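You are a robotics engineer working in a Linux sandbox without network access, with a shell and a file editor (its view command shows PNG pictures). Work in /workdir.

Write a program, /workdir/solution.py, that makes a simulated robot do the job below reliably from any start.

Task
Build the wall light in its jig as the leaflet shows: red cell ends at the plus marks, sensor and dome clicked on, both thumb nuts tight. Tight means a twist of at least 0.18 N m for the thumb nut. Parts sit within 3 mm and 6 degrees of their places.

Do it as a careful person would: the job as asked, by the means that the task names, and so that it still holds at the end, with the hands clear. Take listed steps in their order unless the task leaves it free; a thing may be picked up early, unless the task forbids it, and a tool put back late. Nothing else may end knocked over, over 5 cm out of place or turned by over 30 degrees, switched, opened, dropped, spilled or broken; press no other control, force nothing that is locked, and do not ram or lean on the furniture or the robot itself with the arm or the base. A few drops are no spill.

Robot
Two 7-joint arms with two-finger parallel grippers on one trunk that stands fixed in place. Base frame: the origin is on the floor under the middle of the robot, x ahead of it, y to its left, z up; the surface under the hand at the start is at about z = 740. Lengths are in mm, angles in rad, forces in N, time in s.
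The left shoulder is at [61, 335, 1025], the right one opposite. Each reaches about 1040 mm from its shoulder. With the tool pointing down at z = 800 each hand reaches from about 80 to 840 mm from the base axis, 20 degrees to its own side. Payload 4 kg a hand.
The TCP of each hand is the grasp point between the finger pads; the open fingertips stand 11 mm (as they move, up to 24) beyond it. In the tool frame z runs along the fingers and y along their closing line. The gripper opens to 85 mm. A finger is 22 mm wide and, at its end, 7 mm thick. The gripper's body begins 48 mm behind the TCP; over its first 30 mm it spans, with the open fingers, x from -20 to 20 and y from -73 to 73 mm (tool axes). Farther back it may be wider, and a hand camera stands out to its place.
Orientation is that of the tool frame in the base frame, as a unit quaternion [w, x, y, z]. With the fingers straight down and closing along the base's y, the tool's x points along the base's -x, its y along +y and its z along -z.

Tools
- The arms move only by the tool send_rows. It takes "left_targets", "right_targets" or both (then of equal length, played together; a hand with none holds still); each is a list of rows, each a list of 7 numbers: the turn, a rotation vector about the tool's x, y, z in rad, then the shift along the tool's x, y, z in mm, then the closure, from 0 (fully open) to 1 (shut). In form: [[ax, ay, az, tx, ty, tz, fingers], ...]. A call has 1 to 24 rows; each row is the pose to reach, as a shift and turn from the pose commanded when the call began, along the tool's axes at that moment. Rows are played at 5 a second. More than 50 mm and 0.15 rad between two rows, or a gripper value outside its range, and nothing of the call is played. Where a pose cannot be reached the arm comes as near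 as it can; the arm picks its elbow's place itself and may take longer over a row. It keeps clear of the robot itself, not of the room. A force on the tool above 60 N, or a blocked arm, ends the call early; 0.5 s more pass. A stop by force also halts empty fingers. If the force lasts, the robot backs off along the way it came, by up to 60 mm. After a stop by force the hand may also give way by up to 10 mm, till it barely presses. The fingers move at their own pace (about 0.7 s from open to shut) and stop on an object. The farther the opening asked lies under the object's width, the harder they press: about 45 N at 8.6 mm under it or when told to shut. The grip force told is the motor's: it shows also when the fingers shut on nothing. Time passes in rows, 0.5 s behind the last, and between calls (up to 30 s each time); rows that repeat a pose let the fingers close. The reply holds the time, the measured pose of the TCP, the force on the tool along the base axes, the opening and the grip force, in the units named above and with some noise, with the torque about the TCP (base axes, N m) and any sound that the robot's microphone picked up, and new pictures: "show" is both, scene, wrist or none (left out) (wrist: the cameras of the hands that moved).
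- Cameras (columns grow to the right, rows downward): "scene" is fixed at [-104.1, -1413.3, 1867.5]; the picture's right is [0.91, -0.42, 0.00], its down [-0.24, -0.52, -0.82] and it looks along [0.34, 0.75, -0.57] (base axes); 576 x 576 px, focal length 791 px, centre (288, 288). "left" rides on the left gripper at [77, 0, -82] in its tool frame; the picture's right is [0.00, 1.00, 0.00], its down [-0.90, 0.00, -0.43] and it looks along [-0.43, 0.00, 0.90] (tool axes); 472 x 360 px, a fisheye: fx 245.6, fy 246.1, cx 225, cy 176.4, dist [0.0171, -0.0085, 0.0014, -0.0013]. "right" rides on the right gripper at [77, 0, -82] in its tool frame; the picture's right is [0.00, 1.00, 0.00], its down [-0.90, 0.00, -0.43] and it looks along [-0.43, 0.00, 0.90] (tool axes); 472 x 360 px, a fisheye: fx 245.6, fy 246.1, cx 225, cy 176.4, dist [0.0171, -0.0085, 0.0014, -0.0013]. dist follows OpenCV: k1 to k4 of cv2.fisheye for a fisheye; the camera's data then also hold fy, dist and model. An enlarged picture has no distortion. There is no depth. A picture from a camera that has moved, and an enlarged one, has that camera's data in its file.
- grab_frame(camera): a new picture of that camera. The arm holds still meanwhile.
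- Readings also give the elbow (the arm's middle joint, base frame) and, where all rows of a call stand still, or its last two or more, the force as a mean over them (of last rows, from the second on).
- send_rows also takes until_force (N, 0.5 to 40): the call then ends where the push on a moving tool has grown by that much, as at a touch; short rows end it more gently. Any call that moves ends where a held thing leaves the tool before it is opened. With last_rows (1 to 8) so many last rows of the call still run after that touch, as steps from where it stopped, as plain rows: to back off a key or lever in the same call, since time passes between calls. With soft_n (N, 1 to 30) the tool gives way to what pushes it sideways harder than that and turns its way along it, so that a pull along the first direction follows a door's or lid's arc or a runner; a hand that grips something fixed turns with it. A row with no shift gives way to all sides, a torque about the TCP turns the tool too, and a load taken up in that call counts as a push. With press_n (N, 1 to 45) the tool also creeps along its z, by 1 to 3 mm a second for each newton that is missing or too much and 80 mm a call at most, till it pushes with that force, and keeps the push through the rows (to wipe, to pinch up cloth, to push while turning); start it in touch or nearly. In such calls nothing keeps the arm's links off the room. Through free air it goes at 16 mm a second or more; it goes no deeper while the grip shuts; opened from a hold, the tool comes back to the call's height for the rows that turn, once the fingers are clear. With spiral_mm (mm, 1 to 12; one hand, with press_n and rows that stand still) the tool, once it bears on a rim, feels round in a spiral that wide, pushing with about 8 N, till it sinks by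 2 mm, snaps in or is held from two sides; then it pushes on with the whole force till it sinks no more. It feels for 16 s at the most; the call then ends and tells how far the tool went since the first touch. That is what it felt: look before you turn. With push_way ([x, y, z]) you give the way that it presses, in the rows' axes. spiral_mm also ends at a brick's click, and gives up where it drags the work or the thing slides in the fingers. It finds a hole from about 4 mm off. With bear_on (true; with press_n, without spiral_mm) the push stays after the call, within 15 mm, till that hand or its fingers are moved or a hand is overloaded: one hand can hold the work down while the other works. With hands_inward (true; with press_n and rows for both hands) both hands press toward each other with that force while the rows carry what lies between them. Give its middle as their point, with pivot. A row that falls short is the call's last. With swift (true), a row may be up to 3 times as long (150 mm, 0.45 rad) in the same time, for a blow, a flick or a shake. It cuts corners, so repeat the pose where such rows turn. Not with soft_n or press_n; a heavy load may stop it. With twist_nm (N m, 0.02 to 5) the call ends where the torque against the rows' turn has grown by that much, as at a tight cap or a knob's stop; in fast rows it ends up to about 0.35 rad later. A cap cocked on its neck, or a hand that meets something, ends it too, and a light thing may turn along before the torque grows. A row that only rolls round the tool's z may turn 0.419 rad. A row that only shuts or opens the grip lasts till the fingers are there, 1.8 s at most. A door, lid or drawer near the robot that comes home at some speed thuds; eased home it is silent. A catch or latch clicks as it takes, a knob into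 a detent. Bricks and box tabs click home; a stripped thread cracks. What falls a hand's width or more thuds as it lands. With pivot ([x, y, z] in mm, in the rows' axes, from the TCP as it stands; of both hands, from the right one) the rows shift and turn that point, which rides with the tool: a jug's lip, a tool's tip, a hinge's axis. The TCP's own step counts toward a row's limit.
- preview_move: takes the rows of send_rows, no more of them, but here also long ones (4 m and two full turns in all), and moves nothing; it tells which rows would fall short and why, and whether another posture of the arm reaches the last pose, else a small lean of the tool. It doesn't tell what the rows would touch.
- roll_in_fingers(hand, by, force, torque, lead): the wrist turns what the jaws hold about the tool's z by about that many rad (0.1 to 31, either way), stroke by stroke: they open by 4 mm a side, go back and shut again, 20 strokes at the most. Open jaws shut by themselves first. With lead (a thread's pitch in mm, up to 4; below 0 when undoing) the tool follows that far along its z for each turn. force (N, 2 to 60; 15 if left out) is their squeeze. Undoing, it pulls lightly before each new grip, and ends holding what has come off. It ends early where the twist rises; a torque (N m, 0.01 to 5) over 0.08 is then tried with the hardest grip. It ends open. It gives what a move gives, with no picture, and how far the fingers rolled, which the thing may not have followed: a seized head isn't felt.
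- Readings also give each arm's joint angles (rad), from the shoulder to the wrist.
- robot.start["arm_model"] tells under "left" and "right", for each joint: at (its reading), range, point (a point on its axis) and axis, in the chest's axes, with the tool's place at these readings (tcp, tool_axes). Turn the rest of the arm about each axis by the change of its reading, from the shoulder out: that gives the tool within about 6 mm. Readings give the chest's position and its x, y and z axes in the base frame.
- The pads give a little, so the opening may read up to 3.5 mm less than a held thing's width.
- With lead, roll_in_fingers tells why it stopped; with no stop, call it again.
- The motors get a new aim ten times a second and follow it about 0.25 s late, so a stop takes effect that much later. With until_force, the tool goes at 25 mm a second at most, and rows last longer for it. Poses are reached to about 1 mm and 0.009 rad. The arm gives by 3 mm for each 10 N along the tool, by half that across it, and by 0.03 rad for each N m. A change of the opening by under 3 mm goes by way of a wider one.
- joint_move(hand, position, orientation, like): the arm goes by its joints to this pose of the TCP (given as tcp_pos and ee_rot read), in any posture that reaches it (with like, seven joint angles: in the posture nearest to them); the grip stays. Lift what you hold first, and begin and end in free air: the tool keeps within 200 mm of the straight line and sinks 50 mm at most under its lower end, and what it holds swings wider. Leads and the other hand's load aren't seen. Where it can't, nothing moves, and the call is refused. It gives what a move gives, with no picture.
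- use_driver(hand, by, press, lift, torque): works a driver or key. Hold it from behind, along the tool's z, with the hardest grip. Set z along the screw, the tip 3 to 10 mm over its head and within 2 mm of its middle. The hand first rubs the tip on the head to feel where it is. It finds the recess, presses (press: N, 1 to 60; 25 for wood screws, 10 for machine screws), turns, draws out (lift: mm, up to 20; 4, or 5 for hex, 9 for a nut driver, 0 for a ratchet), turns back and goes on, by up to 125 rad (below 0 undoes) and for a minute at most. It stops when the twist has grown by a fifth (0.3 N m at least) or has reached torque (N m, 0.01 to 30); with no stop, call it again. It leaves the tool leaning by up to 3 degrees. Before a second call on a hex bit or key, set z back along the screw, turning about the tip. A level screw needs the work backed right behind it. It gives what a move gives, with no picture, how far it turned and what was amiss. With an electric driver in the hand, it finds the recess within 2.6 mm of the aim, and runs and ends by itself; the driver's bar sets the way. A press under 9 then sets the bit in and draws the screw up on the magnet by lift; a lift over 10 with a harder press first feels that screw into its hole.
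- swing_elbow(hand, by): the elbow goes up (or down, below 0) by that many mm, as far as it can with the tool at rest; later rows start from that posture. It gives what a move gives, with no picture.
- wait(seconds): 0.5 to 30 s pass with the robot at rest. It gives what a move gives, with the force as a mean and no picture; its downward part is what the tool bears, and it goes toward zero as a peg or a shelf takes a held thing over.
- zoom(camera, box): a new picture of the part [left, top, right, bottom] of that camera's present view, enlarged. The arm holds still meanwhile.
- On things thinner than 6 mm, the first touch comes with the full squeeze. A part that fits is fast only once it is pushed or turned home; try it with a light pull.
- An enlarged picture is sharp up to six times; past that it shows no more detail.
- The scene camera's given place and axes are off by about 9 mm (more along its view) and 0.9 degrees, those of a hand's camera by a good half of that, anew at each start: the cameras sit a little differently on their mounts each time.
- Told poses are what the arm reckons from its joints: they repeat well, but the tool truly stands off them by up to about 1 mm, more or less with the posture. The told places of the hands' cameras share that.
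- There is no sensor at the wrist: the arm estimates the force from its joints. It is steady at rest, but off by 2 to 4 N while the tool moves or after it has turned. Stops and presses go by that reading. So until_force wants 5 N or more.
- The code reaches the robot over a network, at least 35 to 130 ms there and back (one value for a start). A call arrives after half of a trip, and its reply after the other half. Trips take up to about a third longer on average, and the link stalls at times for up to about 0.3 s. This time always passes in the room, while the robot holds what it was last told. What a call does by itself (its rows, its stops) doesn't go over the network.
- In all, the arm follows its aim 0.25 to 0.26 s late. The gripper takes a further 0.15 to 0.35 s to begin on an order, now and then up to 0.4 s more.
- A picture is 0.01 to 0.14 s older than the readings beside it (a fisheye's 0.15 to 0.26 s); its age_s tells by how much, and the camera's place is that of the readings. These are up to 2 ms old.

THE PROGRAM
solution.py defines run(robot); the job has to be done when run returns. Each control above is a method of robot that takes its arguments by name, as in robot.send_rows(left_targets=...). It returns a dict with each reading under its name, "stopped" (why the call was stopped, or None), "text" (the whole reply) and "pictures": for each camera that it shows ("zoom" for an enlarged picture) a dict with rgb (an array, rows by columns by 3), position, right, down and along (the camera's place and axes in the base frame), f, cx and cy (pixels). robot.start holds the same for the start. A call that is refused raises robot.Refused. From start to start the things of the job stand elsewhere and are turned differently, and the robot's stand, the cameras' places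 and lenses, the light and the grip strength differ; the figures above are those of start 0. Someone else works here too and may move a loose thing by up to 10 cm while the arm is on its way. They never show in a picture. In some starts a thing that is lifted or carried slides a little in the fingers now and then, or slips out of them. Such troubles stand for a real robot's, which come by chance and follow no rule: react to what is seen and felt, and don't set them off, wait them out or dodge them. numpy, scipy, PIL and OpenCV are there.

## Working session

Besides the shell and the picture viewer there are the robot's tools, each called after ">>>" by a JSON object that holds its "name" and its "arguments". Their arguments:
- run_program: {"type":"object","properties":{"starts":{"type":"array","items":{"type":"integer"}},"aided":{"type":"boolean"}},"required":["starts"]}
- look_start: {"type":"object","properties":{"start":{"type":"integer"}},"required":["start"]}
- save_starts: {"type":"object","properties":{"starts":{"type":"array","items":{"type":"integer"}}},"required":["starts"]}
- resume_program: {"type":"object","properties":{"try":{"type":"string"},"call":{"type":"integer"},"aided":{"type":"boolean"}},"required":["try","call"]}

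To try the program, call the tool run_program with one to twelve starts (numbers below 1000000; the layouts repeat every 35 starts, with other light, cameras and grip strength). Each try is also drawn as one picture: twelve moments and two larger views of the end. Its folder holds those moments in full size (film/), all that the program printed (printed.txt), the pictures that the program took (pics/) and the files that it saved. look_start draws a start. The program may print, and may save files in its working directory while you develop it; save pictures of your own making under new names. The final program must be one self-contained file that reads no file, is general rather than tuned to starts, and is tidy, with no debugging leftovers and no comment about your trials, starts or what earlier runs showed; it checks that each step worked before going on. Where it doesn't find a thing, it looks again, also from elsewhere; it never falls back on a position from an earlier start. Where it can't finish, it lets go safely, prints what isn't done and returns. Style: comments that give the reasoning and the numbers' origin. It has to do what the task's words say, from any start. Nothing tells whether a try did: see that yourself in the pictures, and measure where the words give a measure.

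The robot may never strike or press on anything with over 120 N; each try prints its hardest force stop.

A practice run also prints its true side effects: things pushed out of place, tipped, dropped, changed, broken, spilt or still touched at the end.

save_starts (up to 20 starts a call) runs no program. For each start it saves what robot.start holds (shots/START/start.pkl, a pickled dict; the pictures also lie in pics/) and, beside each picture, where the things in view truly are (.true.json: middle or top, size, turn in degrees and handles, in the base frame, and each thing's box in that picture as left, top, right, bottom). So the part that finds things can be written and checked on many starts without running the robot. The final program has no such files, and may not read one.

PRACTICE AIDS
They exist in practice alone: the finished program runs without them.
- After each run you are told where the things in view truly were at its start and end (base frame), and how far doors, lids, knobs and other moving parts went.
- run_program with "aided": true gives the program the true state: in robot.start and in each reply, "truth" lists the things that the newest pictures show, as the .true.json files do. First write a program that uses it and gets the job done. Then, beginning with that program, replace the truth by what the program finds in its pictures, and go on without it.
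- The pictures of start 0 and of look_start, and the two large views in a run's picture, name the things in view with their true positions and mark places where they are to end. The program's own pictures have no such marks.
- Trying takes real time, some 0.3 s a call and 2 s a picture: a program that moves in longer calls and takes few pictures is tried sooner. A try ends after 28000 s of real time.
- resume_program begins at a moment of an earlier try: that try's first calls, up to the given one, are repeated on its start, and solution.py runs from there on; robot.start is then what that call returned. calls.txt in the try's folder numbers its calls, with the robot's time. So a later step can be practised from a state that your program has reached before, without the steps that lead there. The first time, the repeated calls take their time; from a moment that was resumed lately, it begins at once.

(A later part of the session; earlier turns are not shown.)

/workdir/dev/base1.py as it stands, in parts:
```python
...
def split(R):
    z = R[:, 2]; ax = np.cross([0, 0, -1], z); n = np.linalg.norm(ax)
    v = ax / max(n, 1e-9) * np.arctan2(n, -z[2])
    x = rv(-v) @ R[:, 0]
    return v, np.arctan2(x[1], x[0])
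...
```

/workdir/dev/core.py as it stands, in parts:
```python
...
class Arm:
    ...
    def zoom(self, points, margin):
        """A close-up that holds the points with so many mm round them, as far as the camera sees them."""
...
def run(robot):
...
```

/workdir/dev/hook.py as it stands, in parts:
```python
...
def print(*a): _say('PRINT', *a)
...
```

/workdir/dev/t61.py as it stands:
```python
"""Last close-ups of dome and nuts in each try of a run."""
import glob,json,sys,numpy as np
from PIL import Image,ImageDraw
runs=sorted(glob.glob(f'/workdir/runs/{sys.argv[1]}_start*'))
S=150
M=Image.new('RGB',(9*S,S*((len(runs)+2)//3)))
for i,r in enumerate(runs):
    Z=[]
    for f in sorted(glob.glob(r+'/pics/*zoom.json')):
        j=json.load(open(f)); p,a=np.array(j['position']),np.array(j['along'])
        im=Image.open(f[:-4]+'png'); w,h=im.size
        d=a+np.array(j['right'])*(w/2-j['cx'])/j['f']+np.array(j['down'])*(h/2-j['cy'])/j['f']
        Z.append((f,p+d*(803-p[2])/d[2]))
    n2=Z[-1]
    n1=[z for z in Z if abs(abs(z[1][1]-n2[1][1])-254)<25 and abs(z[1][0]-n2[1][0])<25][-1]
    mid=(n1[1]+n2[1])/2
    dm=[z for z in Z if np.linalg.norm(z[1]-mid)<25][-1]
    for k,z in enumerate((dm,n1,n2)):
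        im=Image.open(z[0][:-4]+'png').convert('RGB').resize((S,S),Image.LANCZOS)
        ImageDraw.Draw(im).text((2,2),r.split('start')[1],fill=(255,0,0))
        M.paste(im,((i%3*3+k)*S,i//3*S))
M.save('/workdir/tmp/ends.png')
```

View /workdir/tmp/ends.png

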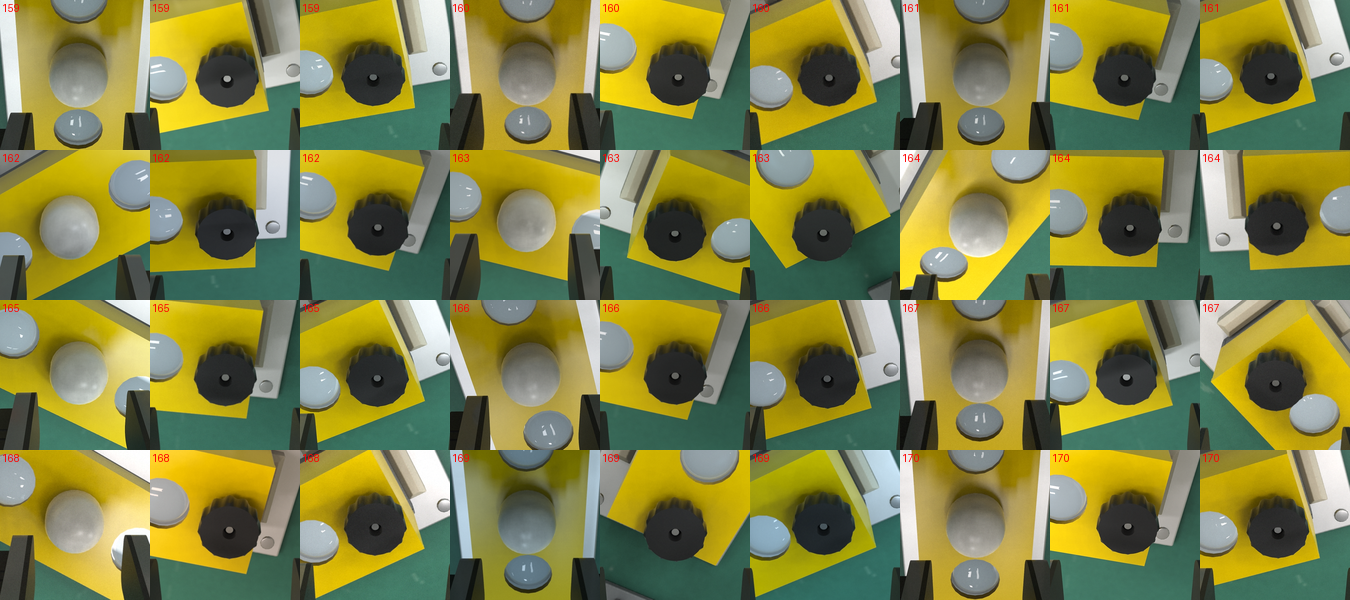

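>>> {"name": "run_program", "arguments": {"starts": [171,172,173,174,175,176,177,178,179,180,181,182]}}

```text
start 171: the program ran to its end; ended at 860 s after 294 calls; force stops 0; side effects: none; picture: runs/056_start171/film.png
truly, at the start (base frame, mm): back case middle [695.0, 248.0, 771.0], turned -92.0 degrees; light hood middle [676.0, -61.0, 761.0], turned -93.0 degrees; lamp strip middle [770.0, 176.0, 755.0], turned -92.0 degrees; lithium cell middle [653.0, 387.0, 749.0], turned -70.0 degrees; lithium cell middle [422.0, 331.0, 749.0], turned 59.0 degrees; lithium cell middle [504.0, 246.0, 749.0], turned 74.0 degrees; driver board middle [391.0, 408.0, 749.0], turned -33.0 degrees; reflector cup middle [634.0, -256.0, 748.0], turned -113.0 degrees; reflector cup middle [594.0, -132.0, 748.0], turned -62.0 degrees; reflector cup middle [370.0, -208.0, 748.0], turned 132.0 degrees; reflector cup middle [425.0, 31.0, 748.0], turned -75.0 degrees; reflector cup middle [774.0, -211.0, 748.0], turned -165.0 degrees; reflector cup middle [488.0, 76.0, 748.0], turned -8.0 degrees; triple lens middle [768.0, -128.0, 745.0], turned -92.0 degrees; triple lens middle [567.0, -227.0, 745.0], turned 83.0 degrees; sensor block middle [868.0, 349.0, 749.0], turned 113.0 degrees
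truly, at the end (base frame, mm): back case middle [583.0, 90.0, 777.0], turned -90.0 degrees; light hood middle [583.0, 90.0, 779.0], turned -90.0 degrees; lamp strip middle [583.0, 89.0, 774.0], turned -90.0 degrees; lithium cell middle [583.0, 34.0, 759.0], turned -90.0 degrees; lithium cell middle [582.0, 172.0, 759.0], turned -90.0 degrees; lithium cell middle [583.0, 103.0, 759.0], turned -90.0 degrees; driver board middle [583.0, -15.0, 759.0], turned -90.0 degrees; reflector cup middle [582.0, 185.0, 781.0], turned -8.0 degrees; triple lens middle [584.0, 24.0, 786.0], turned -90.0 degrees; triple lens middle [582.0, 154.0, 786.0], turned 90.0 degrees; sensor dome middle [583.0, 90.0, 805.0], turned -48.0 degrees; thumb nut middle [583.0, -37.0, 803.0], turned -114.0 degrees; thumb nut middle [582.0, 217.0, 803.0], turned 99.0 degrees; lower shell middle [563.0, -591.0, 751.0], turned -90.0 degrees; plug block middle [643.0, -520.0, 750.0], turned -90.0 degrees; torch battery middle [648.0, -590.0, 752.0], turned -90.0 degrees
The wall light is built.

start 172: the program ran to its end; ended at 824 s after 271 calls; force stops 0; side effects: none; picture: runs/056_start172/film.png
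truly, at the start (base frame, mm): back case middle [632.0, 202.0, 771.0], turned -84.0 degrees; light hood middle [643.0, -140.0, 761.0], turned -90.0 degrees; lamp strip middle [715.0, 140.0, 755.0], turned -90.0 degrees; lithium cell middle [466.0, 418.0, 749.0], turned -146.0 degrees; lithium cell middle [472.0, 311.0, 753.0], turned -94.0 degrees; lithium cell middle [375.0, 140.0, 749.0], turned -75.0 degrees; driver board middle [454.0, 162.0, 749.0], turned 17.0 degrees; reflector cup middle [422.0, -1.0, 748.0], turned -18.0 degrees; reflector cup middle [416.0, -217.0, 748.0], turned 142.0 degrees; reflector cup middle [342.0, -194.0, 748.0], turned -127.0 degrees; reflector cup middle [436.0, 71.0, 748.0], turned 157.0 degrees; reflector cup middle [571.0, -244.0, 748.0], turned 34.0 degrees; reflector cup middle [721.0, -315.0, 748.0], turned -18.0 degrees; triple lens middle [714.0, -93.0, 745.0], turned -89.0 degrees; triple lens middle [650.0, -366.0, 745.0], turned -3.0 degrees; sensor block middle [792.0, 303.0, 749.0], turned -25.0 degrees
truly, at the end (base frame, mm): back case middle [533.0, 40.0, 777.0], turned -90.0 degrees; light hood middle [534.0, 40.0, 779.0], turned -90.0 degrees; lamp strip middle [533.0, 40.0, 774.0], turned -90.0 degrees; lithium cell middle [533.0, 123.0, 759.0], turned -90.0 degrees; lithium cell middle [533.0, 53.0, 759.0], turned -90.0 degrees; reflector cup middle [533.0, 105.0, 781.0], turned -18.0 degrees; reflector cup middle [533.0, 74.0, 781.0], turned 98.0 degrees; triple lens middle [533.0, 104.0, 786.0], turned -90.0 degrees; triple lens middle [535.0, -24.0, 786.0], turned -89.0 degrees; sensor block middle [533.0, 40.0, 782.0], turned 0.0 degrees; sensor dome middle [534.0, 40.0, 805.0], turned 64.0 degrees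; thumb nut middle [533.0, 167.0, 803.0], turned 95.0 degrees; thumb nut middle [534.0, -87.0, 803.0], turned 5.0 degrees; plug block middle [593.0, -570.0, 750.0], turned -90.0 degrees; lower shell middle [513.0, -641.0, 751.0], turned -90.0 degrees; torch battery middle [598.0, -640.0, 752.0], turned -90.0 degrees
The wall light is built.

start 173: the program ran to its end; ended at 817 s after 276 calls; force stops 0; side effects: none; picture: runs/056_start173/film.png
truly, at the start (base frame, mm): back case middle [635.0, 206.0, 771.0], turned -86.0 degrees; light hood middle [644.0, -150.0, 761.0], turned -91.0 degrees; lamp strip middle [715.0, 140.0, 755.0], turned -90.0 degrees; lithium cell middle [531.0, 510.0, 749.0], turned 49.0 degrees; lithium cell middle [590.0, 333.0, 749.0], turned -86.0 degrees; lithium cell middle [508.0, 266.0, 753.0], turned 0.0 degrees; driver board middle [351.0, 260.0, 749.0], turned -169.0 degrees; reflector cup middle [417.0, -47.0, 748.0], turned -129.0 degrees; reflector cup middle [422.0, -361.0, 748.0], turned -141.0 degrees; reflector cup middle [402.0, 69.0, 748.0], turned 46.0 degrees; reflector cup middle [499.0, -299.0, 748.0], turned -74.0 degrees; reflector cup middle [853.0, -299.0, 748.0], turned 159.0 degrees; reflector cup middle [397.0, -159.0, 748.0], turned -94.0 degrees; triple lens middle [713.0, -123.0, 745.0], turned -82.0 degrees; triple lens middle [309.0, -219.0, 745.0], turned -154.0 degrees; sensor block middle [752.0, 313.0, 749.0], turned -90.0 degrees
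truly, at the end (base frame, mm): back case middle [533.0, 40.0, 777.0], turned -90.0 degrees; light hood middle [532.0, 40.0, 779.0], turned -90.0 degrees; lamp strip middle [533.0, 40.0, 774.0], turned -90.0 degrees; lithium cell middle [533.0, 123.0, 759.0], turned -90.0 degrees; lithium cell middle [533.0, -15.0, 759.0], turned -90.0 degrees; lithium cell middle [533.0, 54.0, 759.0], turned -90.0 degrees; driver board middle [532.0, -65.0, 759.0], turned 90.0 degrees; reflector cup middle [533.0, 137.0, 781.0], turned 46.0 degrees; triple lens middle [533.0, 106.0, 786.0], turned -90.0 degrees; triple lens middle [532.0, -24.0, 786.0], turned -90.0 degrees; sensor block middle [533.0, 40.0, 782.0], turned -91.0 degrees; sensor dome middle [532.0, 40.0, 805.0], turned -151.0 degrees; thumb nut middle [534.0, 167.0, 803.0], turned 60.0 degrees; thumb nut middle [532.0, -87.0, 803.0], turned 70.0 degrees; plug block middle [593.0, -570.0, 750.0], turned -90.0 degrees; lower shell middle [513.0, -641.0, 751.0], turned -90.0 degrees
Trying again: the fingers closed to 18 mm where the reflector cup was.
The wall light is built.

start 174: the program ran to its end; ended at 905 s after 311 calls; force stops 0; side effects: none; picture: runs/056_start174/film.png
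truly, at the start (base frame, mm): back case middle [696.0, 221.0, 771.0], turned -88.0 degrees; light hood middle [694.0, -144.0, 761.0], turned -91.0 degrees; lamp strip middle [765.0, 140.0, 755.0], turned -90.0 degrees; lithium cell middle [601.0, 370.0, 753.0], turned -160.0 degrees; lithium cell middle [558.0, 314.0, 753.0], turned 0.0 degrees; lithium cell middle [604.0, 222.0, 749.0], turned 170.0 degrees; driver board middle [831.0, 384.0, 749.0], turned 97.0 degrees; reflector cup middle [769.0, -227.0, 748.0], turned 123.0 degrees; reflector cup middle [367.0, -70.0, 748.0], turned 19.0 degrees; reflector cup middle [475.0, -240.0, 748.0], turned -70.0 degrees; reflector cup middle [586.0, -360.0, 748.0], turned -54.0 degrees; reflector cup middle [507.0, -28.0, 748.0], turned 117.0 degrees; reflector cup middle [453.0, -319.0, 748.0], turned 91.0 degrees; triple lens middle [774.0, -108.0, 745.0], turned -106.0 degrees; triple lens middle [588.0, -183.0, 745.0], turned 74.0 degrees; sensor block middle [686.0, 526.0, 749.0], turned 10.0 degrees
truly, at the end (base frame, mm): back case middle [583.0, 40.0, 777.0], turned -90.0 degrees; light hood middle [583.0, 40.0, 779.0], turned -90.0 degrees; lamp strip middle [582.0, 40.0, 774.0], turned -90.0 degrees; lithium cell middle [582.0, 54.0, 759.0], turned -90.0 degrees; lithium cell middle [582.0, 123.0, 759.0], turned -90.0 degrees; reflector cup middle [582.0, 75.0, 781.0], turned 21.0 degrees; reflector cup middle [582.0, 106.0, 781.0], turned 58.0 degrees; reflector cup middle [583.0, 6.0, 781.0], turned 71.0 degrees; triple lens middle [581.0, 106.0, 786.0], turned -89.0 degrees; triple lens middle [583.0, -24.0, 786.0], turned 90.0 degrees; thumb nut middle [583.0, -87.0, 803.0], turned -118.0 degrees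; lower shell middle [563.0, -641.0, 751.0], turned -90.0 degrees; plug block middle [643.0, -570.0, 750.0], turned -90.0 degrees; torch battery middle [648.0, -640.0, 752.0], turned -90.0 degrees
Trying again: the fingers closed to 18 mm where the reflector cup was.
The wall light is built.

start 175: the program ran to its end; ended at 978 s after 387 calls; force stops 0; side effects: none; picture: runs/056_start175/film.png
truly, at the start (base frame, mm): back case middle [540.0, 354.0, 771.0], turned -172.0 degrees; light hood middle [621.0, -162.0, 761.0], turned 94.0 degrees; lamp strip middle [715.0, 40.0, 755.0], turned -90.0 degrees; lithium cell middle [448.0, 264.0, 752.0], turned -6.0 degrees; lithium cell middle [335.0, 121.0, 749.0], turned -101.0 degrees; lithium cell middle [502.0, 125.0, 749.0], turned -23.0 degrees; driver board middle [428.0, 71.0, 749.0], turned -73.0 degrees; reflector cup middle [381.0, -140.0, 748.0], turned -136.0 degrees; reflector cup middle [406.0, -336.0, 748.0], turned -172.0 degrees; reflector cup middle [444.0, -424.0, 748.0], turned 35.0 degrees; reflector cup middle [377.0, -77.0, 748.0], turned -151.0 degrees; reflector cup middle [453.0, -118.0, 748.0], turned -147.0 degrees; reflector cup middle [306.0, -114.0, 748.0], turned -46.0 degrees; triple lens middle [714.0, -196.0, 745.0], turned -86.0 degrees; triple lens middle [849.0, -365.0, 745.0], turned 91.0 degrees; sensor block middle [627.0, 102.0, 749.0], turned -118.0 degrees
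truly, at the end (base frame, mm): back case middle [533.0, -60.0, 777.0], turned -90.0 degrees; light hood middle [532.0, -59.0, 779.0], turned 90.0 degrees; lamp strip middle [532.0, -59.0, 774.0], turned -90.0 degrees; lithium cell middle [532.0, -116.0, 759.0], turned -90.0 degrees; lithium cell middle [532.0, -47.0, 759.0], turned -90.0 degrees; lithium cell middle [532.0, 22.0, 759.0], turned -90.0 degrees; driver board middle [532.0, -165.0, 759.0], turned -90.0 degrees; reflector cup middle [532.0, 5.0, 781.0], turned -120.0 degrees; reflector cup middle [533.0, -155.0, 781.0], turned -147.0 degrees; triple lens middle [533.0, 6.0, 786.0], turned -90.0 degrees; triple lens middle [533.0, -124.0, 786.0], turned 90.0 degrees; sensor block middle [532.0, -59.0, 782.0], turned -90.0 degrees; sensor dome middle [532.0, -59.0, 805.0], turned 120.0 degrees; thumb nut middle [532.0, 67.0, 803.0], turned 167.0 degrees; thumb nut middle [533.0, -187.0, 803.0], turned -57.0 degrees; plug block middle [593.0, -670.0, 750.0], turned -90.0 degrees
Trying again: the fingers closed to 10 mm where the cell was.
Trying again: the dome does not go into its seat.
The wall light is built.

start 176: the program ran to its end; ended at 1064 s after 426 calls; force stops 0; side effects: none; picture: runs/056_start176/film.png
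truly, at the start (base frame, mm): back case middle [629.0, 338.0, 771.0], turned -87.0 degrees; light hood middle [637.0, -39.0, 761.0], turned -95.0 degrees; lamp strip middle [715.0, 240.0, 755.0], turned -90.0 degrees; lithium cell middle [385.0, 444.0, 749.0], turned 107.0 degrees; lithium cell middle [316.0, 259.0, 749.0], turned 172.0 degrees; lithium cell middle [345.0, 336.0, 749.0], turned 9.0 degrees; driver board middle [439.0, 260.0, 749.0], turned 152.0 degrees; reflector cup middle [568.0, -259.0, 748.0], turned -174.0 degrees; reflector cup middle [457.0, 44.0, 748.0], turned -90.0 degrees; reflector cup middle [555.0, -106.0, 748.0], turned 55.0 degrees; reflector cup middle [777.0, -156.0, 748.0], turned -5.0 degrees; reflector cup middle [391.0, -317.0, 748.0], turned 175.0 degrees; reflector cup middle [325.0, -84.0, 748.0], turned -124.0 degrees; triple lens middle [863.0, -144.0, 745.0], turned 156.0 degrees; triple lens middle [486.0, -108.0, 745.0], turned -91.0 degrees; sensor block middle [770.0, 441.0, 749.0], turned -108.0 degrees
truly, at the end (base frame, mm): back case middle [532.0, 141.0, 777.0], turned -90.0 degrees; light hood middle [533.0, 140.0, 779.0], turned -90.0 degrees; lamp strip middle [532.0, 141.0, 774.0], turned -90.0 degrees; reflector cup middle [532.0, 45.0, 781.0], turned -46.0 degrees; triple lens middle [533.0, 206.0, 786.0], turned -90.0 degrees; triple lens middle [532.0, 77.0, 786.0], turned -90.0 degrees; sensor dome middle [533.0, 140.0, 805.0], turned 119.0 degrees; thumb nut middle [532.0, 14.0, 803.0], turned 108.0 degrees; thumb nut middle [533.0, 268.0, 803.0], turned 56.0 degrees; lower shell middle [513.0, -541.0, 751.0], turned -90.0 degrees; plug block middle [593.0, -470.0, 750.0], turned -90.0 degrees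; torch battery middle [598.0, -540.0, 752.0], turned -90.0 degrees; lamp board middle [653.0, -720.0, 758.0], turned -90.0 degrees
Trying again: the reflector cup is not where it was seen.
The wall light is built.

start 177: the program ran to its end; ended at 1120 s after 430 calls; force stops 0; side effects: none; picture: runs/056_start177/film.png
truly, at the start (base frame, mm): back case middle [633.0, 255.0, 771.0], turned -90.0 degrees; light hood middle [617.0, -85.0, 761.0], turned -102.0 degrees; lamp strip middle [715.0, 190.0, 755.0], turned -90.0 degrees; lithium cell middle [461.0, 507.0, 749.0], turned 149.0 degrees; lithium cell middle [508.0, 364.0, 753.0], turned 0.0 degrees; lithium cell middle [554.0, 288.0, 749.0], turned -168.0 degrees; driver board middle [710.0, 444.0, 749.0], turned 32.0 degrees; reflector cup middle [511.0, -366.0, 748.0], turned -137.0 degrees; reflector cup middle [820.0, -248.0, 748.0], turned 15.0 degrees; reflector cup middle [436.0, -269.0, 748.0], turned -107.0 degrees; reflector cup middle [501.0, -314.0, 748.0], turned 105.0 degrees; reflector cup middle [732.0, -220.0, 748.0], turned 120.0 degrees; reflector cup middle [678.0, -382.0, 748.0], turned -138.0 degrees; triple lens middle [731.0, -54.0, 745.0], turned 103.0 degrees; triple lens middle [365.0, -99.0, 745.0], turned -63.0 degrees; sensor block middle [663.0, 427.0, 749.0], turned 75.0 degrees
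truly, at the end (base frame, mm): back case middle [533.0, 90.0, 777.0], turned -90.0 degrees; light hood middle [533.0, 90.0, 779.0], turned -90.0 degrees; triple lens middle [533.0, 156.0, 786.0], turned 90.0 degrees; triple lens middle [533.0, 26.0, 786.0], turned -90.0 degrees; sensor dome middle [533.0, 90.0, 805.0], turned -131.0 degrees; thumb nut middle [533.0, -37.0, 803.0], turned -95.0 degrees; thumb nut middle [532.0, 217.0, 803.0], turned 180.0 degrees; lower shell middle [513.0, -591.0, 751.0], turned -90.0 degrees; plug block middle [593.0, -520.0, 750.0], turned -90.0 degrees; torch battery middle [598.0, -590.0, 752.0], turned -90.0 degrees
Trying again: the cell left the fingers on the way.
Trying again: the reflector cup left the fingers on the way.
Trying again: the reflector cup left the fingers on the way.
The wall light is built.

start 178: the program ran to its end; ended at 958 s after 323 calls; force stops 0; side effects: none; picture: runs/056_start178/film.png
truly, at the start (base frame, mm): back case middle [688.0, 304.0, 771.0], turned -89.0 degrees; light hood middle [683.0, -25.0, 761.0], turned -90.0 degrees; lamp strip middle [765.0, 240.0, 755.0], turned -90.0 degrees; lithium cell middle [591.0, 550.0, 749.0], turned -10.0 degrees; lithium cell middle [394.0, 284.0, 749.0], turned -121.0 degrees; lithium cell middle [504.0, 209.0, 749.0], turned -86.0 degrees; driver board middle [775.0, 564.0, 749.0], turned 156.0 degrees; reflector cup middle [331.0, -200.0, 748.0], turned -149.0 degrees; reflector cup middle [758.0, -26.0, 748.0], turned 31.0 degrees; reflector cup middle [618.0, -155.0, 748.0], turned -30.0 degrees; reflector cup middle [451.0, 119.0, 748.0], turned -64.0 degrees; reflector cup middle [742.0, -105.0, 748.0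], turned -19.0 degrees; reflector cup middle [507.0, 67.0, 748.0], turned 46.0 degrees; triple lens middle [501.0, -123.0, 745.0], turned -166.0 degrees; triple lens middle [493.0, -302.0, 745.0], turned -21.0 degrees; sensor block middle [489.0, 558.0, 749.0], turned 92.0 degrees
truly, at the end (base frame, mm): back case middle [583.0, 139.0, 777.0], turned -90.0 degrees; light hood middle [583.0, 139.0, 779.0], turned -90.0 degrees; lamp strip middle [582.0, 140.0, 774.0], turned -90.0 degrees; driver board middle [583.0, 35.0, 759.0], turned 90.0 degrees; reflector cup middle [583.0, 105.0, 781.0], turned 121.0 degrees; reflector cup middle [583.0, 75.0, 781.0], turned 106.0 degrees; reflector cup middle [582.0, 173.0, 781.0], turned -75.0 degrees; reflector cup middle [583.0, 44.0, 781.0], turned 41.0 degrees; triple lens middle [582.0, 204.0, 786.0], turned -90.0 degrees; triple lens middle [583.0, 74.0, 786.0], turned -90.0 degrees; sensor block middle [582.0, 140.0, 782.0], turned 91.0 degrees; sensor dome middle [583.0, 139.0, 805.0], turned -67.0 degrees; thumb nut middle [582.0, 266.0, 803.0], turned -139.0 degrees; thumb nut middle [583.0, 12.0, 803.0], turned -146.0 degrees; lower shell middle [563.0, -541.0, 751.0], turned -90.0 degrees; plug block middle [643.0, -470.0, 750.0], turned -90.0 degrees
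Trying again: the lens is not where it was seen.
Trying again: the hood left the fingers on the way.
The wall light is built.

start 179: the program ran to its end; ended at 851 s after 279 calls; force stops 0; side effects: none; picture: runs/056_start179/film.png
truly, at the start (base frame, mm): back case middle [690.0, 186.0, 771.0], turned -86.0 degrees; light hood middle [694.0, -146.0, 761.0], turned -88.0 degrees; lamp strip middle [765.0, 90.0, 755.0], turned -90.0 degrees; lithium cell middle [440.0, 298.0, 749.0], turned 176.0 degrees; lithium cell middle [558.0, 264.0, 753.0], turned 0.0 degrees; lithium cell middle [366.0, 147.0, 749.0], turned 54.0 degrees; driver board middle [770.0, 304.0, 749.0], turned 51.0 degrees; reflector cup middle [480.0, -2.0, 748.0], turned 171.0 degrees; reflector cup middle [655.0, -342.0, 748.0], turned 43.0 degrees; reflector cup middle [651.0, -479.0, 748.0], turned -178.0 degrees; reflector cup middle [507.0, -91.0, 748.0], turned 94.0 degrees; reflector cup middle [803.0, -328.0, 748.0], turned -79.0 degrees; reflector cup middle [502.0, -232.0, 748.0], turned 158.0 degrees; triple lens middle [764.0, -181.0, 745.0], turned -86.0 degrees; triple lens middle [725.0, -366.0, 745.0], turned -66.0 degrees; sensor block middle [469.0, 410.0, 749.0], turned 155.0 degrees
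truly, at the end (base frame, mm): back case middle [583.0, -10.0, 777.0], turned -90.0 degrees; light hood middle [582.0, -10.0, 779.0], turned -90.0 degrees; lamp strip middle [583.0, -10.0, 774.0], turned -90.0 degrees; lithium cell middle [582.0, 3.0, 759.0], turned -90.0 degrees; lithium cell middle [582.0, -65.0, 759.0], turned -90.0 degrees; lithium cell middle [583.0, 72.0, 759.0], turned -90.0 degrees; driver board middle [582.0, -116.0, 759.0], turned 90.0 degrees; reflector cup middle [582.0, 86.0, 781.0], turned 171.0 degrees; reflector cup middle [583.0, -75.0, 781.0], turned 139.0 degrees; triple lens middle [583.0, -75.0, 786.0], turned -90.0 degrees; triple lens middle [582.0, 56.0, 786.0], turned -89.0 degrees; sensor dome middle [582.0, -10.0, 805.0], turned -160.0 degrees; thumb nut middle [582.0, 117.0, 803.0], turned 8.0 degrees; thumb nut middle [583.0, -137.0, 803.0], turned -160.0 degrees; lower shell middle [563.0, -691.0, 751.0], turned -90.0 degrees; plug block middle [643.0, -620.0, 750.0], turned -90.0 degrees
The wall light is built.

start 180: the program ran to its end; ended at 807 s after 261 calls; force stops 0; side effects: none; picture: runs/056_start180/film.png
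truly, at the start (base frame, mm): back case middle [637.0, 256.0, 771.0], turned -89.0 degrees; light hood middle [633.0, -125.0, 761.0], turned -90.0 degrees; lamp strip middle [712.0, 155.0, 755.0], turned -92.0 degrees; lithium cell middle [409.0, 459.0, 749.0], turned 1.0 degrees; lithium cell middle [542.0, 364.0, 753.0], turned 2.0 degrees; lithium cell middle [508.0, 266.0, 753.0], turned 0.0 degrees; driver board middle [579.0, 244.0, 749.0], turned 6.0 degrees; reflector cup middle [349.0, -30.0, 748.0], turned 61.0 degrees; reflector cup middle [301.0, -159.0, 748.0], turned 54.0 degrees; reflector cup middle [405.0, -128.0, 748.0], turned 166.0 degrees; reflector cup middle [434.0, 89.0, 748.0], turned -115.0 degrees; reflector cup middle [589.0, -367.0, 748.0], turned 68.0 degrees; reflector cup middle [546.0, -169.0, 748.0], turned 15.0 degrees; triple lens middle [519.0, -235.0, 745.0], turned -18.0 degrees; triple lens middle [710.0, -151.0, 745.0], turned -104.0 degrees; sensor block middle [440.0, 195.0, 749.0], turned -104.0 degrees
truly, at the end (base frame, mm): back case middle [533.0, 40.0, 777.0], turned -90.0 degrees; light hood middle [533.0, 40.0, 779.0], turned -90.0 degrees; lamp strip middle [534.0, 40.0, 774.0], turned -90.0 degrees; lithium cell middle [533.0, 53.0, 759.0], turned -90.0 degrees; lithium cell middle [534.0, 122.0, 759.0], turned -90.0 degrees; lithium cell middle [534.0, -16.0, 759.0], turned -90.0 degrees; reflector cup middle [534.0, 135.0, 781.0], turned -115.0 degrees; triple lens middle [534.0, -25.0, 786.0], turned -90.0 degrees; triple lens middle [533.0, 104.0, 786.0], turned -90.0 degrees; sensor block middle [534.0, 40.0, 782.0], turned -90.0 degrees; sensor dome middle [533.0, 40.0, 805.0], turned -57.0 degrees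; thumb nut middle [533.0, 167.0, 803.0], turned -52.0 degrees; thumb nut middle [534.0, -87.0, 803.0], turned -57.0 degrees; plug block middle [593.0, -570.0, 750.0], turned -90.0 degrees; lower shell middle [513.0, -641.0, 751.0], turned -90.0 degrees; torch battery middle [598.0, -640.0, 752.0], turned -90.0 degrees
The wall light is built.

start 181: the program ran to its end; ended at 953 s after 296 calls; force stops 0; side effects: none; picture: runs/056_start181/film.png
truly, at the start (base frame, mm): back case middle [632.0, 239.0, 771.0], turned -90.0 degrees; light hood middle [609.0, -127.0, 761.0], turned 88.0 degrees; lamp strip middle [715.0, 140.0, 755.0], turned -90.0 degrees; lithium cell middle [386.0, 279.0, 749.0], turned 106.0 degrees; lithium cell middle [508.0, 314.0, 753.0], turned 0.0 degrees; lithium cell middle [510.0, 214.0, 749.0], turned 0.0 degrees; driver board middle [449.0, 451.0, 749.0], turned 110.0 degrees; reflector cup middle [587.0, -374.0, 748.0], turned -5.0 degrees; reflector cup middle [687.0, -47.0, 748.0], turned 142.0 degrees; reflector cup middle [692.0, -238.0, 748.0], turned -169.0 degrees; reflector cup middle [412.0, -57.0, 748.0], turned 66.0 degrees; reflector cup middle [541.0, -317.0, 748.0], turned -131.0 degrees; reflector cup middle [817.0, -310.0, 748.0], turned 43.0 degrees; triple lens middle [424.0, 79.0, 745.0], turned 84.0 degrees; triple lens middle [689.0, -150.0, 745.0], turned 99.0 degrees; sensor block middle [447.0, 181.0, 749.0], turned 100.0 degrees
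truly, at the end (base frame, mm): back case middle [533.0, 40.0, 777.0], turned -90.0 degrees; light hood middle [533.0, 39.0, 779.0], turned 90.0 degrees; lamp strip middle [532.0, 40.0, 774.0], turned -90.0 degrees; lithium cell middle [532.0, 53.0, 759.0], turned -90.0 degrees; lithium cell middle [532.0, -15.0, 759.0], turned -90.0 degrees; lithium cell middle [532.0, 123.0, 759.0], turned -90.0 degrees; driver board middle [533.0, -65.0, 759.0], turned 90.0 degrees; reflector cup middle [532.0, 73.0, 781.0], turned 160.0 degrees; triple lens middle [532.0, 104.0, 786.0], turned 91.0 degrees; triple lens middle [534.0, -26.0, 786.0], turned 90.0 degrees; sensor block middle [532.0, 40.0, 782.0], turned 91.0 degrees; sensor dome middle [533.0, 39.0, 805.0], turned -4.0 degrees; thumb nut middle [532.0, 167.0, 803.0], turned -39.0 degrees; thumb nut middle [533.0, -87.0, 803.0], turned 53.0 degrees; plug block middle [593.0, -570.0, 750.0], turned -90.0 degrees; lower shell middle [513.0, -641.0, 751.0], turned -90.0 degrees
Trying again: the hood is not where it was seen.
The wall light is built.

start 182: the program ran to its end; ended at 934 s after 317 calls; force stops 0; side effects: none; picture: runs/056_start182/film.png
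truly, at the start (base frame, mm): back case middle [623.0, 182.0, 771.0], turned -86.0 degrees; light hood middle [624.0, -220.0, 761.0], turned -100.0 degrees; lamp strip middle [715.0, 90.0, 755.0], turned -90.0 degrees; lithium cell middle [343.0, 167.0, 749.0], turned 62.0 degrees; lithium cell middle [427.0, 248.0, 749.0], turned 179.0 degrees; lithium cell middle [339.0, 30.0, 749.0], turned -36.0 degrees; driver board middle [734.0, 295.0, 749.0], turned -100.0 degrees; reflector cup middle [370.0, 93.0, 748.0], turned 176.0 degrees; reflector cup middle [420.0, -62.0, 748.0], turned -134.0 degrees; reflector cup middle [330.0, -195.0, 748.0], turned -96.0 degrees; reflector cup middle [532.0, -328.0, 748.0], turned -99.0 degrees; reflector cup middle [455.0, -126.0, 748.0], turned -61.0 degrees; reflector cup middle [571.0, -431.0, 748.0], turned 71.0 degrees; triple lens middle [715.0, -163.0, 745.0], turned -86.0 degrees; triple lens middle [854.0, -316.0, 745.0], turned 132.0 degrees; sensor block middle [813.0, 352.0, 749.0], turned 68.0 degrees
truly, at the end (base frame, mm): back case middle [532.0, -10.0, 777.0], turned -90.0 degrees; light hood middle [533.0, -11.0, 779.0], turned -90.0 degrees; triple lens middle [533.0, 55.0, 786.0], turned -91.0 degrees; triple lens middle [532.0, -76.0, 786.0], turned 90.0 degrees; sensor dome middle [533.0, -11.0, 805.0], turned 176.0 degrees; thumb nut middle [532.0, 117.0, 803.0], turned -76.0 degrees; thumb nut middle [532.0, -137.0, 803.0], turned -38.0 degrees; plug block middle [593.0, -620.0, 750.0], turned -90.0 degrees; lower shell middle [513.0, -691.0, 751.0], turned -90.0 degrees; torch battery middle [598.0, -690.0, 752.0], turned -90.0 degrees
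Trying again: the fingers closed to 5 mm where the driver board was.
Trying again: the thumb nut does not show between the fingers as it should.
The wall light is built.
```

```bash
cd /workdir; python dev/t61.py 056; for s in 175 176 177 181 182; do echo "== $s"; awk '{print $1,$2,$4}' runs/056_start$s/calls.txt | awk '{k=substr($3,1,2); if(k==p){n++} else {if(p!="") printf "%s%s ", p, (n>1? n:""); if(n>12) printf "[@%s] ", $1; p=k;n=1}} END{print ""}'; done
```

```text
== 175
se zo2 se3 sw se zo gr se2 zo se2 zo2 se4 zo se zo se2 zo se7 sw zo se2 zo se zo se4 zo se sw se sw se zo se2 zo se zo se4 zo se zo se5 gr se zo se sw se zo se zo se2 zo se zo se4 zo se zo se2 zo se zo se4 zo se zo gr se2 zo se zo2 se6 zo se zo se2 zo se zo se4 zo se2 sw zo se2 zo se2 zo se4 zo se zo se2 zo se zo se4 zo se zo se2 zo se zo se4 zo se sw se zo se2 zo se zo se4 zo se zo se2 zo se zo se4 zo se zo se2 zo se zo se4 zo se zo se2 zo se zo2 se4 zo se zo se6 sw se sw se zo se2 zo se zo2 se4 zo se zo gr se2 zo se zo2 se4 zo se sw se zo se2 zo se zo se25 [@291] zo se zo se25 [@319] zo se7 gr se zo se zo se zo se2 zo se zo se4 zo se2 zo se2 zo se zo se5 ro4 se2 zo se2 zo se2 zo se zo se3 ro4 se2 zo se sw se sw se 
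== 176
se zo2 se4 zo gr se2 zo se zo2 se4 zo se zo se2 zo se zo se4 zo se sw se sw zo se2 zo se2 zo se4 zo se sw se zo se2 zo se2 zo se4 zo se zo se2 zo se zo se4 zo se zo gr se2 zo se zo2 se12 zo se sw se sw se sw zo se2 zo se zo se4 zo se zo se2 zo se zo se4 zo se zo se2 zo se zo se4 zo se sw se sw se sw se zo se2 zo se2 zo se4 zo se2 zo se2 zo se zo se4 zo se sw se zo se3 gr se zo se zo se zo se2 zo se gr se2 gr se zo se zo se gr se gr se sw se sw se gr se gr se zo se zo se gr se gr se2 gr se gr se zo se sw se sw zo se zo se zo se zo se zo se zo se zo se zo se zo se zo se zo se zo se zo se zo se zo se zo se zo se sw zo se sw se sw se sw se zo se zo se zo se zo se sw zo se zo se sw se sw zo se sw se sw se sw zo se2 zo se2 zo se4 zo se zo se2 zo se2 zo se4 zo se zo se2 zo se zo2 se4 zo se zo se2 zo se2 zo2 se4 zo se2 zo gr se2 zo se zo2 se4 zo se sw se zo se2 zo se2 zo se4 zo se3 sw zo se2 zo se2 zo se3 ro4 se2 zo se2 zo se2 zo se7 zo se2 zo se zo se3 ro4 se2 zo 
== 177
se zo2 se4 zo gr se2 zo se zo2 se4 zo se zo se2 zo se2 zo se4 zo se sw se zo se2 zo se zo se4 zo se sw zo se2 zo se4 gr se zo se sw se zo se zo se2 zo se zo se4 zo se zo se2 zo se zo se4 zo se zo gr se2 zo se zo2 se6 zo se2 zo se2 zo se zo se4 zo se sw se sw se sw se zo se2 zo se2 zo se4 zo se sw se zo se2 zo se zo se4 zo se zo se2 zo se4 gr se zo se zo se zo se2 zo se zo se4 zo se zo se2 zo se4 gr se zo se zo se gr se gr se2 gr se zo se zo se gr se2 sw se sw se gr se gr se gr se gr se2 gr se gr se2 sw se sw se sw se zo se zo se zo se zo se zo se zo se zo se sw se sw se sw se zo se zo se2 zo se zo se zo se zo se sw zo se zo se zo se zo se zo se zo se zo se zo se zo se zo se zo se2 zo se2 zo se zo se4 zo se zo se2 zo se2 zo se4 zo se zo se2 zo se2 zo se4 zo se zo se2 zo se zo2 se4 zo se zo se2 zo se2 zo2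 se4 zo se zo gr se2 zo se zo2 se6 zo se sw se zo se2 zo se2 zo se4 zo se2 zo se2 zo se zo se3 ro4 se2 zo se zo se2 zo se8 zo se2 zo se zo se3 ro4 se2 zo 
== 181
se zo2 se4 zo gr se2 zo se zo2 se4 zo se2 zo se2 zo se2 zo se4 zo se zo se2 zo se zo se4 zo se zo se2 zo se2 zo se4 zo se zo se2 zo se2 zo se4 zo se zo gr se2 zo se zo2 se4 zo se zo se2 zo se zo se4 zo se zo se2 zo se zo se4 zo se sw se zo se2 zo se2 zo se4 zo se zo se2 zo se zo se4 zo se sw zo se2 zo se zo se4 zo se2 zo se2 zo se zo se4 zo se zo se2 zo se2 zo se4 zo se2 zo se2 zo se zo2 se4 zo se sw se zo se2 zo se zo2 se4 zo se zo gr se3 gr se gr se gr se sw se sw se sw se zo se zo se2 sw se zo gr se2 zo se zo2 se4 zo se sw se zo se2 zo se zo se4 zo se2 zo se2 zo se zo se3 ro5 se2 zo se2 zo se2 zo se zo se3 ro4 se2 zo 
== 182
se zo2 se3 sw se zo gr se2 zo se zo2 se4 zo se zo se5 gr se zo se zo se zo se2 zo se zo se4 zo se sw se sw se sw se zo se2 zo se zo se4 zo se sw se sw se sw se zo se2 zo se zo se4 zo se zo se2 zo se2 zo se4 zo se zo gr se2 zo se zo2 se8 zo se zo se2 zo se2 zo se4 zo se zo se2 zo se zo se4 zo se sw se sw zo se2 zo se sw se2 zo se4 zo se zo se2 zo se zo se4 zo se zo se2 zo se zo se4 zo se zo se2 zo se zo se4 zo se zo se2 zo se zo se4 zo se zo se2 zo se zo2 se4 zo se2 zo se2 zo se zo2 se4 zo se zo gr se2 zo se zo2 se4 zo se sw se zo se2 zo se2 zo se4 zo se2 sw zo se2 zo se3 gr se zo se sw se sw se sw zo se sw zo se2 zo se zo se3 ro4 se2 zo se2 zo se2 zo se zo se3 ro4 se2 zo Traceback (most recent call last):
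  File "/workdir/dev/t61.py", line 17, in <module>
    dm=[z for z in Z if np.linalg.norm(z[1]-mid)<25][-1]
       ~~~~~~~~~~~~~~~~~~~~~~~~~~~~~~~~~~~~~~~~~~~~~^^^^
IndexError: list index out of range
```

View /workdir/tmp/ends.png

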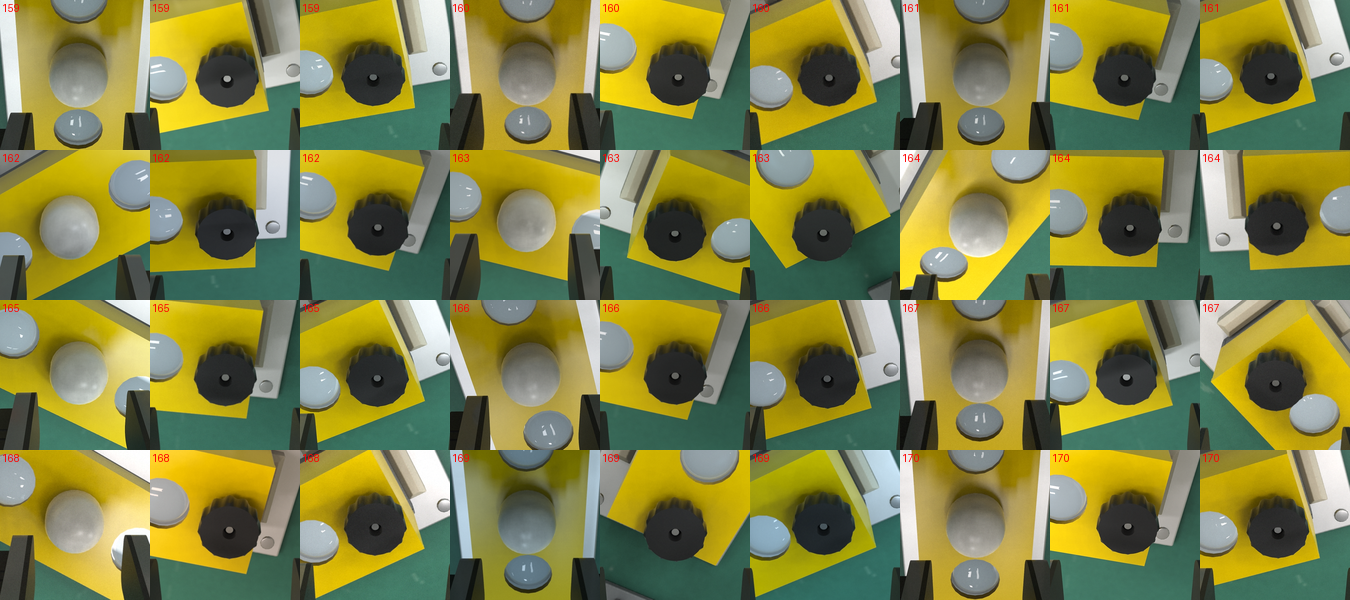

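```bash
cd /workdir; cat > dev/t61.py <<'E'
"""Last close-ups of dome and nuts in each try of a run."""
import glob,json,sys,os,numpy as np
from PIL import Image,ImageDraw
if os.path.exists('/workdir/tmp/ends.png'): os.remove('/workdir/tmp/ends.png')
runs=sorted(glob.glob(f'/workdir/runs/{sys.argv[1]}_start*'))
S=150
M=Image.new('RGB',(9*S,S*((len(runs)+2)//3)))
for i,r in enumerate(runs):
    Z=[]
    for f in sorted(glob.glob(r+'/pics/*zoom.json')):
        j=json.load(open(f)); p,a=np.array(j['position']),np.array(j['along'])
        im=Image.open(f[:-4]+'png'); w,h=im.size
        d=a+np.array(j['right'])*(w/2-j['cx'])/j['f']+np.array(j['down'])*(h/2-j['cy'])/j['f']
        Z.append((f,p+d*(803-p[2])/d[2]))
    seq=[l.split()[3] for l in open(r+'/calls.txt') if 'zoom' in l or 'roll' in l]
    after=[seq[:k].count('zoom') for k in range(1,len(seq)) if seq[k]=='zoom' and seq[k-1]!='zoom']
    n1,n2=Z[after[-2]],Z[after[-1]]
    mid=(n1[1]+n2[1])/2
    dm=[z for z in Z if np.linalg.norm(z[1]-mid)<25][-1]
    for k,z in enumerate((dm,n1,n2)):
        im=Image.open(z[0][:-4]+'png').convert('RGB').resize((S,S),Image.LANCZOS)
        ImageDraw.Draw(im).text((2,2),r.split('start')[1],fill=(255,0,0))
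        M.paste(im,((i%3*3+k)*S,i//3*S))
M.save('/workdir/tmp/ends.png')
E
python dev/t61.py 056
cat > dev/t62.py <<'E'
"""Montage of a clean run's pictures between two calls: t62.py 056_start176 a b"""
import glob,sys,json
from PIL import Image,ImageDraw
T=[]
for spec in sys.argv[1:]:
    r,a,b=spec.split(':'); r='/workdir/runs/'+r
    calls=[int(l.split()[0]) for l in open(r+'/calls.txt') if 'zoom' in l or 'grab' in l]
    P=sorted(glob.glob(r+'/pics/*.png'))
    P=P[len(P)-len(calls):]
    T+=[(c,p) for c,p in zip(calls,P) if int(a)<=c<=int(b)]
S=280
M=Image.new('RGB',(5*S,S*((len(T)+4)//5)))
for i,(c,p) in enumerate(T):
    im=Image.open(p).convert('RGB'); im.thumbnail((S,S),Image.LANCZOS)
    ImageDraw.Draw(im).text((2,2),f"{p.split('/')[-3][-3:]} c{c} {p.split('/')[-1]}",fill=(255,255,0))
    M.paste(im,(i%5*S,i//5*S)); print(c,p.split('/')[-1],json.load(open(p[:-3]+'json'))['position'])
M.save('/workdir/tmp/m.png')
E
grep grab runs/056_start176/calls.txt | awk '{printf "%s ",$1}'; echo; grep grab runs/056_start177/calls.txt | awk '{printf "%s ",$1}'
```

```text
9 78 178 189 192 198 200 206 208 214 216 219 221 349 
9 58 91 160 186 192 194 197 203 210 212 214 216 219 221 353 
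```

View /workdir/tmp/ends.png

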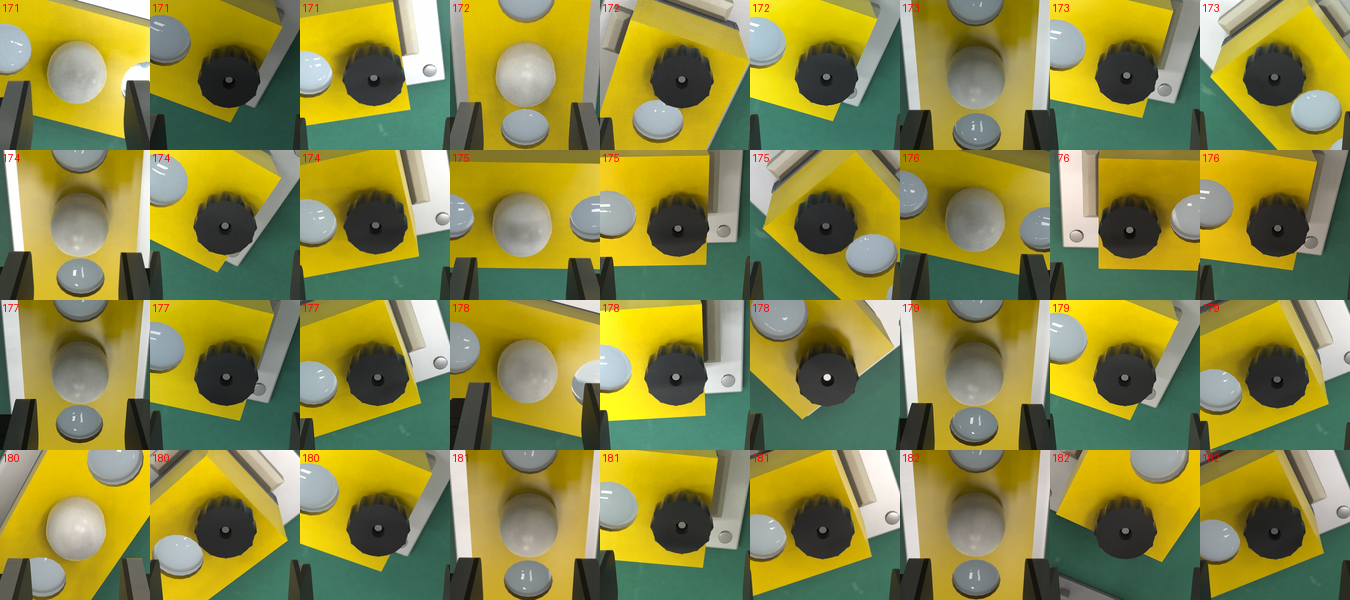

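```bash
cd /workdir; python dev/t62.py 056_start176:172:196 056_start177:176:192 056_start175:260:345
```

```text
174 207_zoom.png [473.4, -293.2, 895.2]
178 211_right.png [530.5, -261.1, 998.4]
180 213_zoom.png [543.7, -259.5, 1020.8]
182 215_zoom.png [507.1, -398.4, 1021.2]
184 218_zoom.png [315.5, -591.1, 982.9]
187 221_zoom.png [354.1, -453.3, 999.2]
189 223_right.png [494.7, -127.0, 996.8]
192 226_right.png [497.3, -416.8, 1003.9]
194 228_zoom.png [349.0, -504.6, 1000.8]
196 231_zoom.png [309.1, -640.5, 977.6]
176 209_zoom.png [551.8, -19.0, 923.2]
178 211_zoom.png [520.0, -387.7, 902.7]
181 215_zoom.png [519.8, -389.2, 848.4]
186 220_right.png [555.9, -258.8, 1020.8]
188 222_zoom.png [559.4, -351.4, 1020.7]
190 224_zoom.png [597.2, -212.5, 1021.0]
192 227_right.png [494.1, -128.1, 997.1]
260 300_zoom.png [622.5, -283.5, 900.8]
263 303_zoom.png [623.2, -283.6, 846.5]
265 305_zoom.png [535.0, 17.4, 924.5]
291 333_zoom.png [534.7, 9.2, 925.7]
293 335_zoom.png [536.7, 9.0, 929.0]
319 362_zoom.png [534.5, 11.1, 925.4]
327 371_right.png [421.4, 102.5, 1020.0]
329 373_zoom.png [420.7, 103.0, 1020.2]
331 375_zoom.png [522.3, 0.2, 1020.4]
333 377_zoom.png [498.0, 7.8, 902.1]
336 380_zoom.png [497.5, 8.0, 847.6]
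338 382_zoom.png [612.1, -58.5, 926.5]
343 388_zoom.png [611.0, -56.8, 945.5]
```

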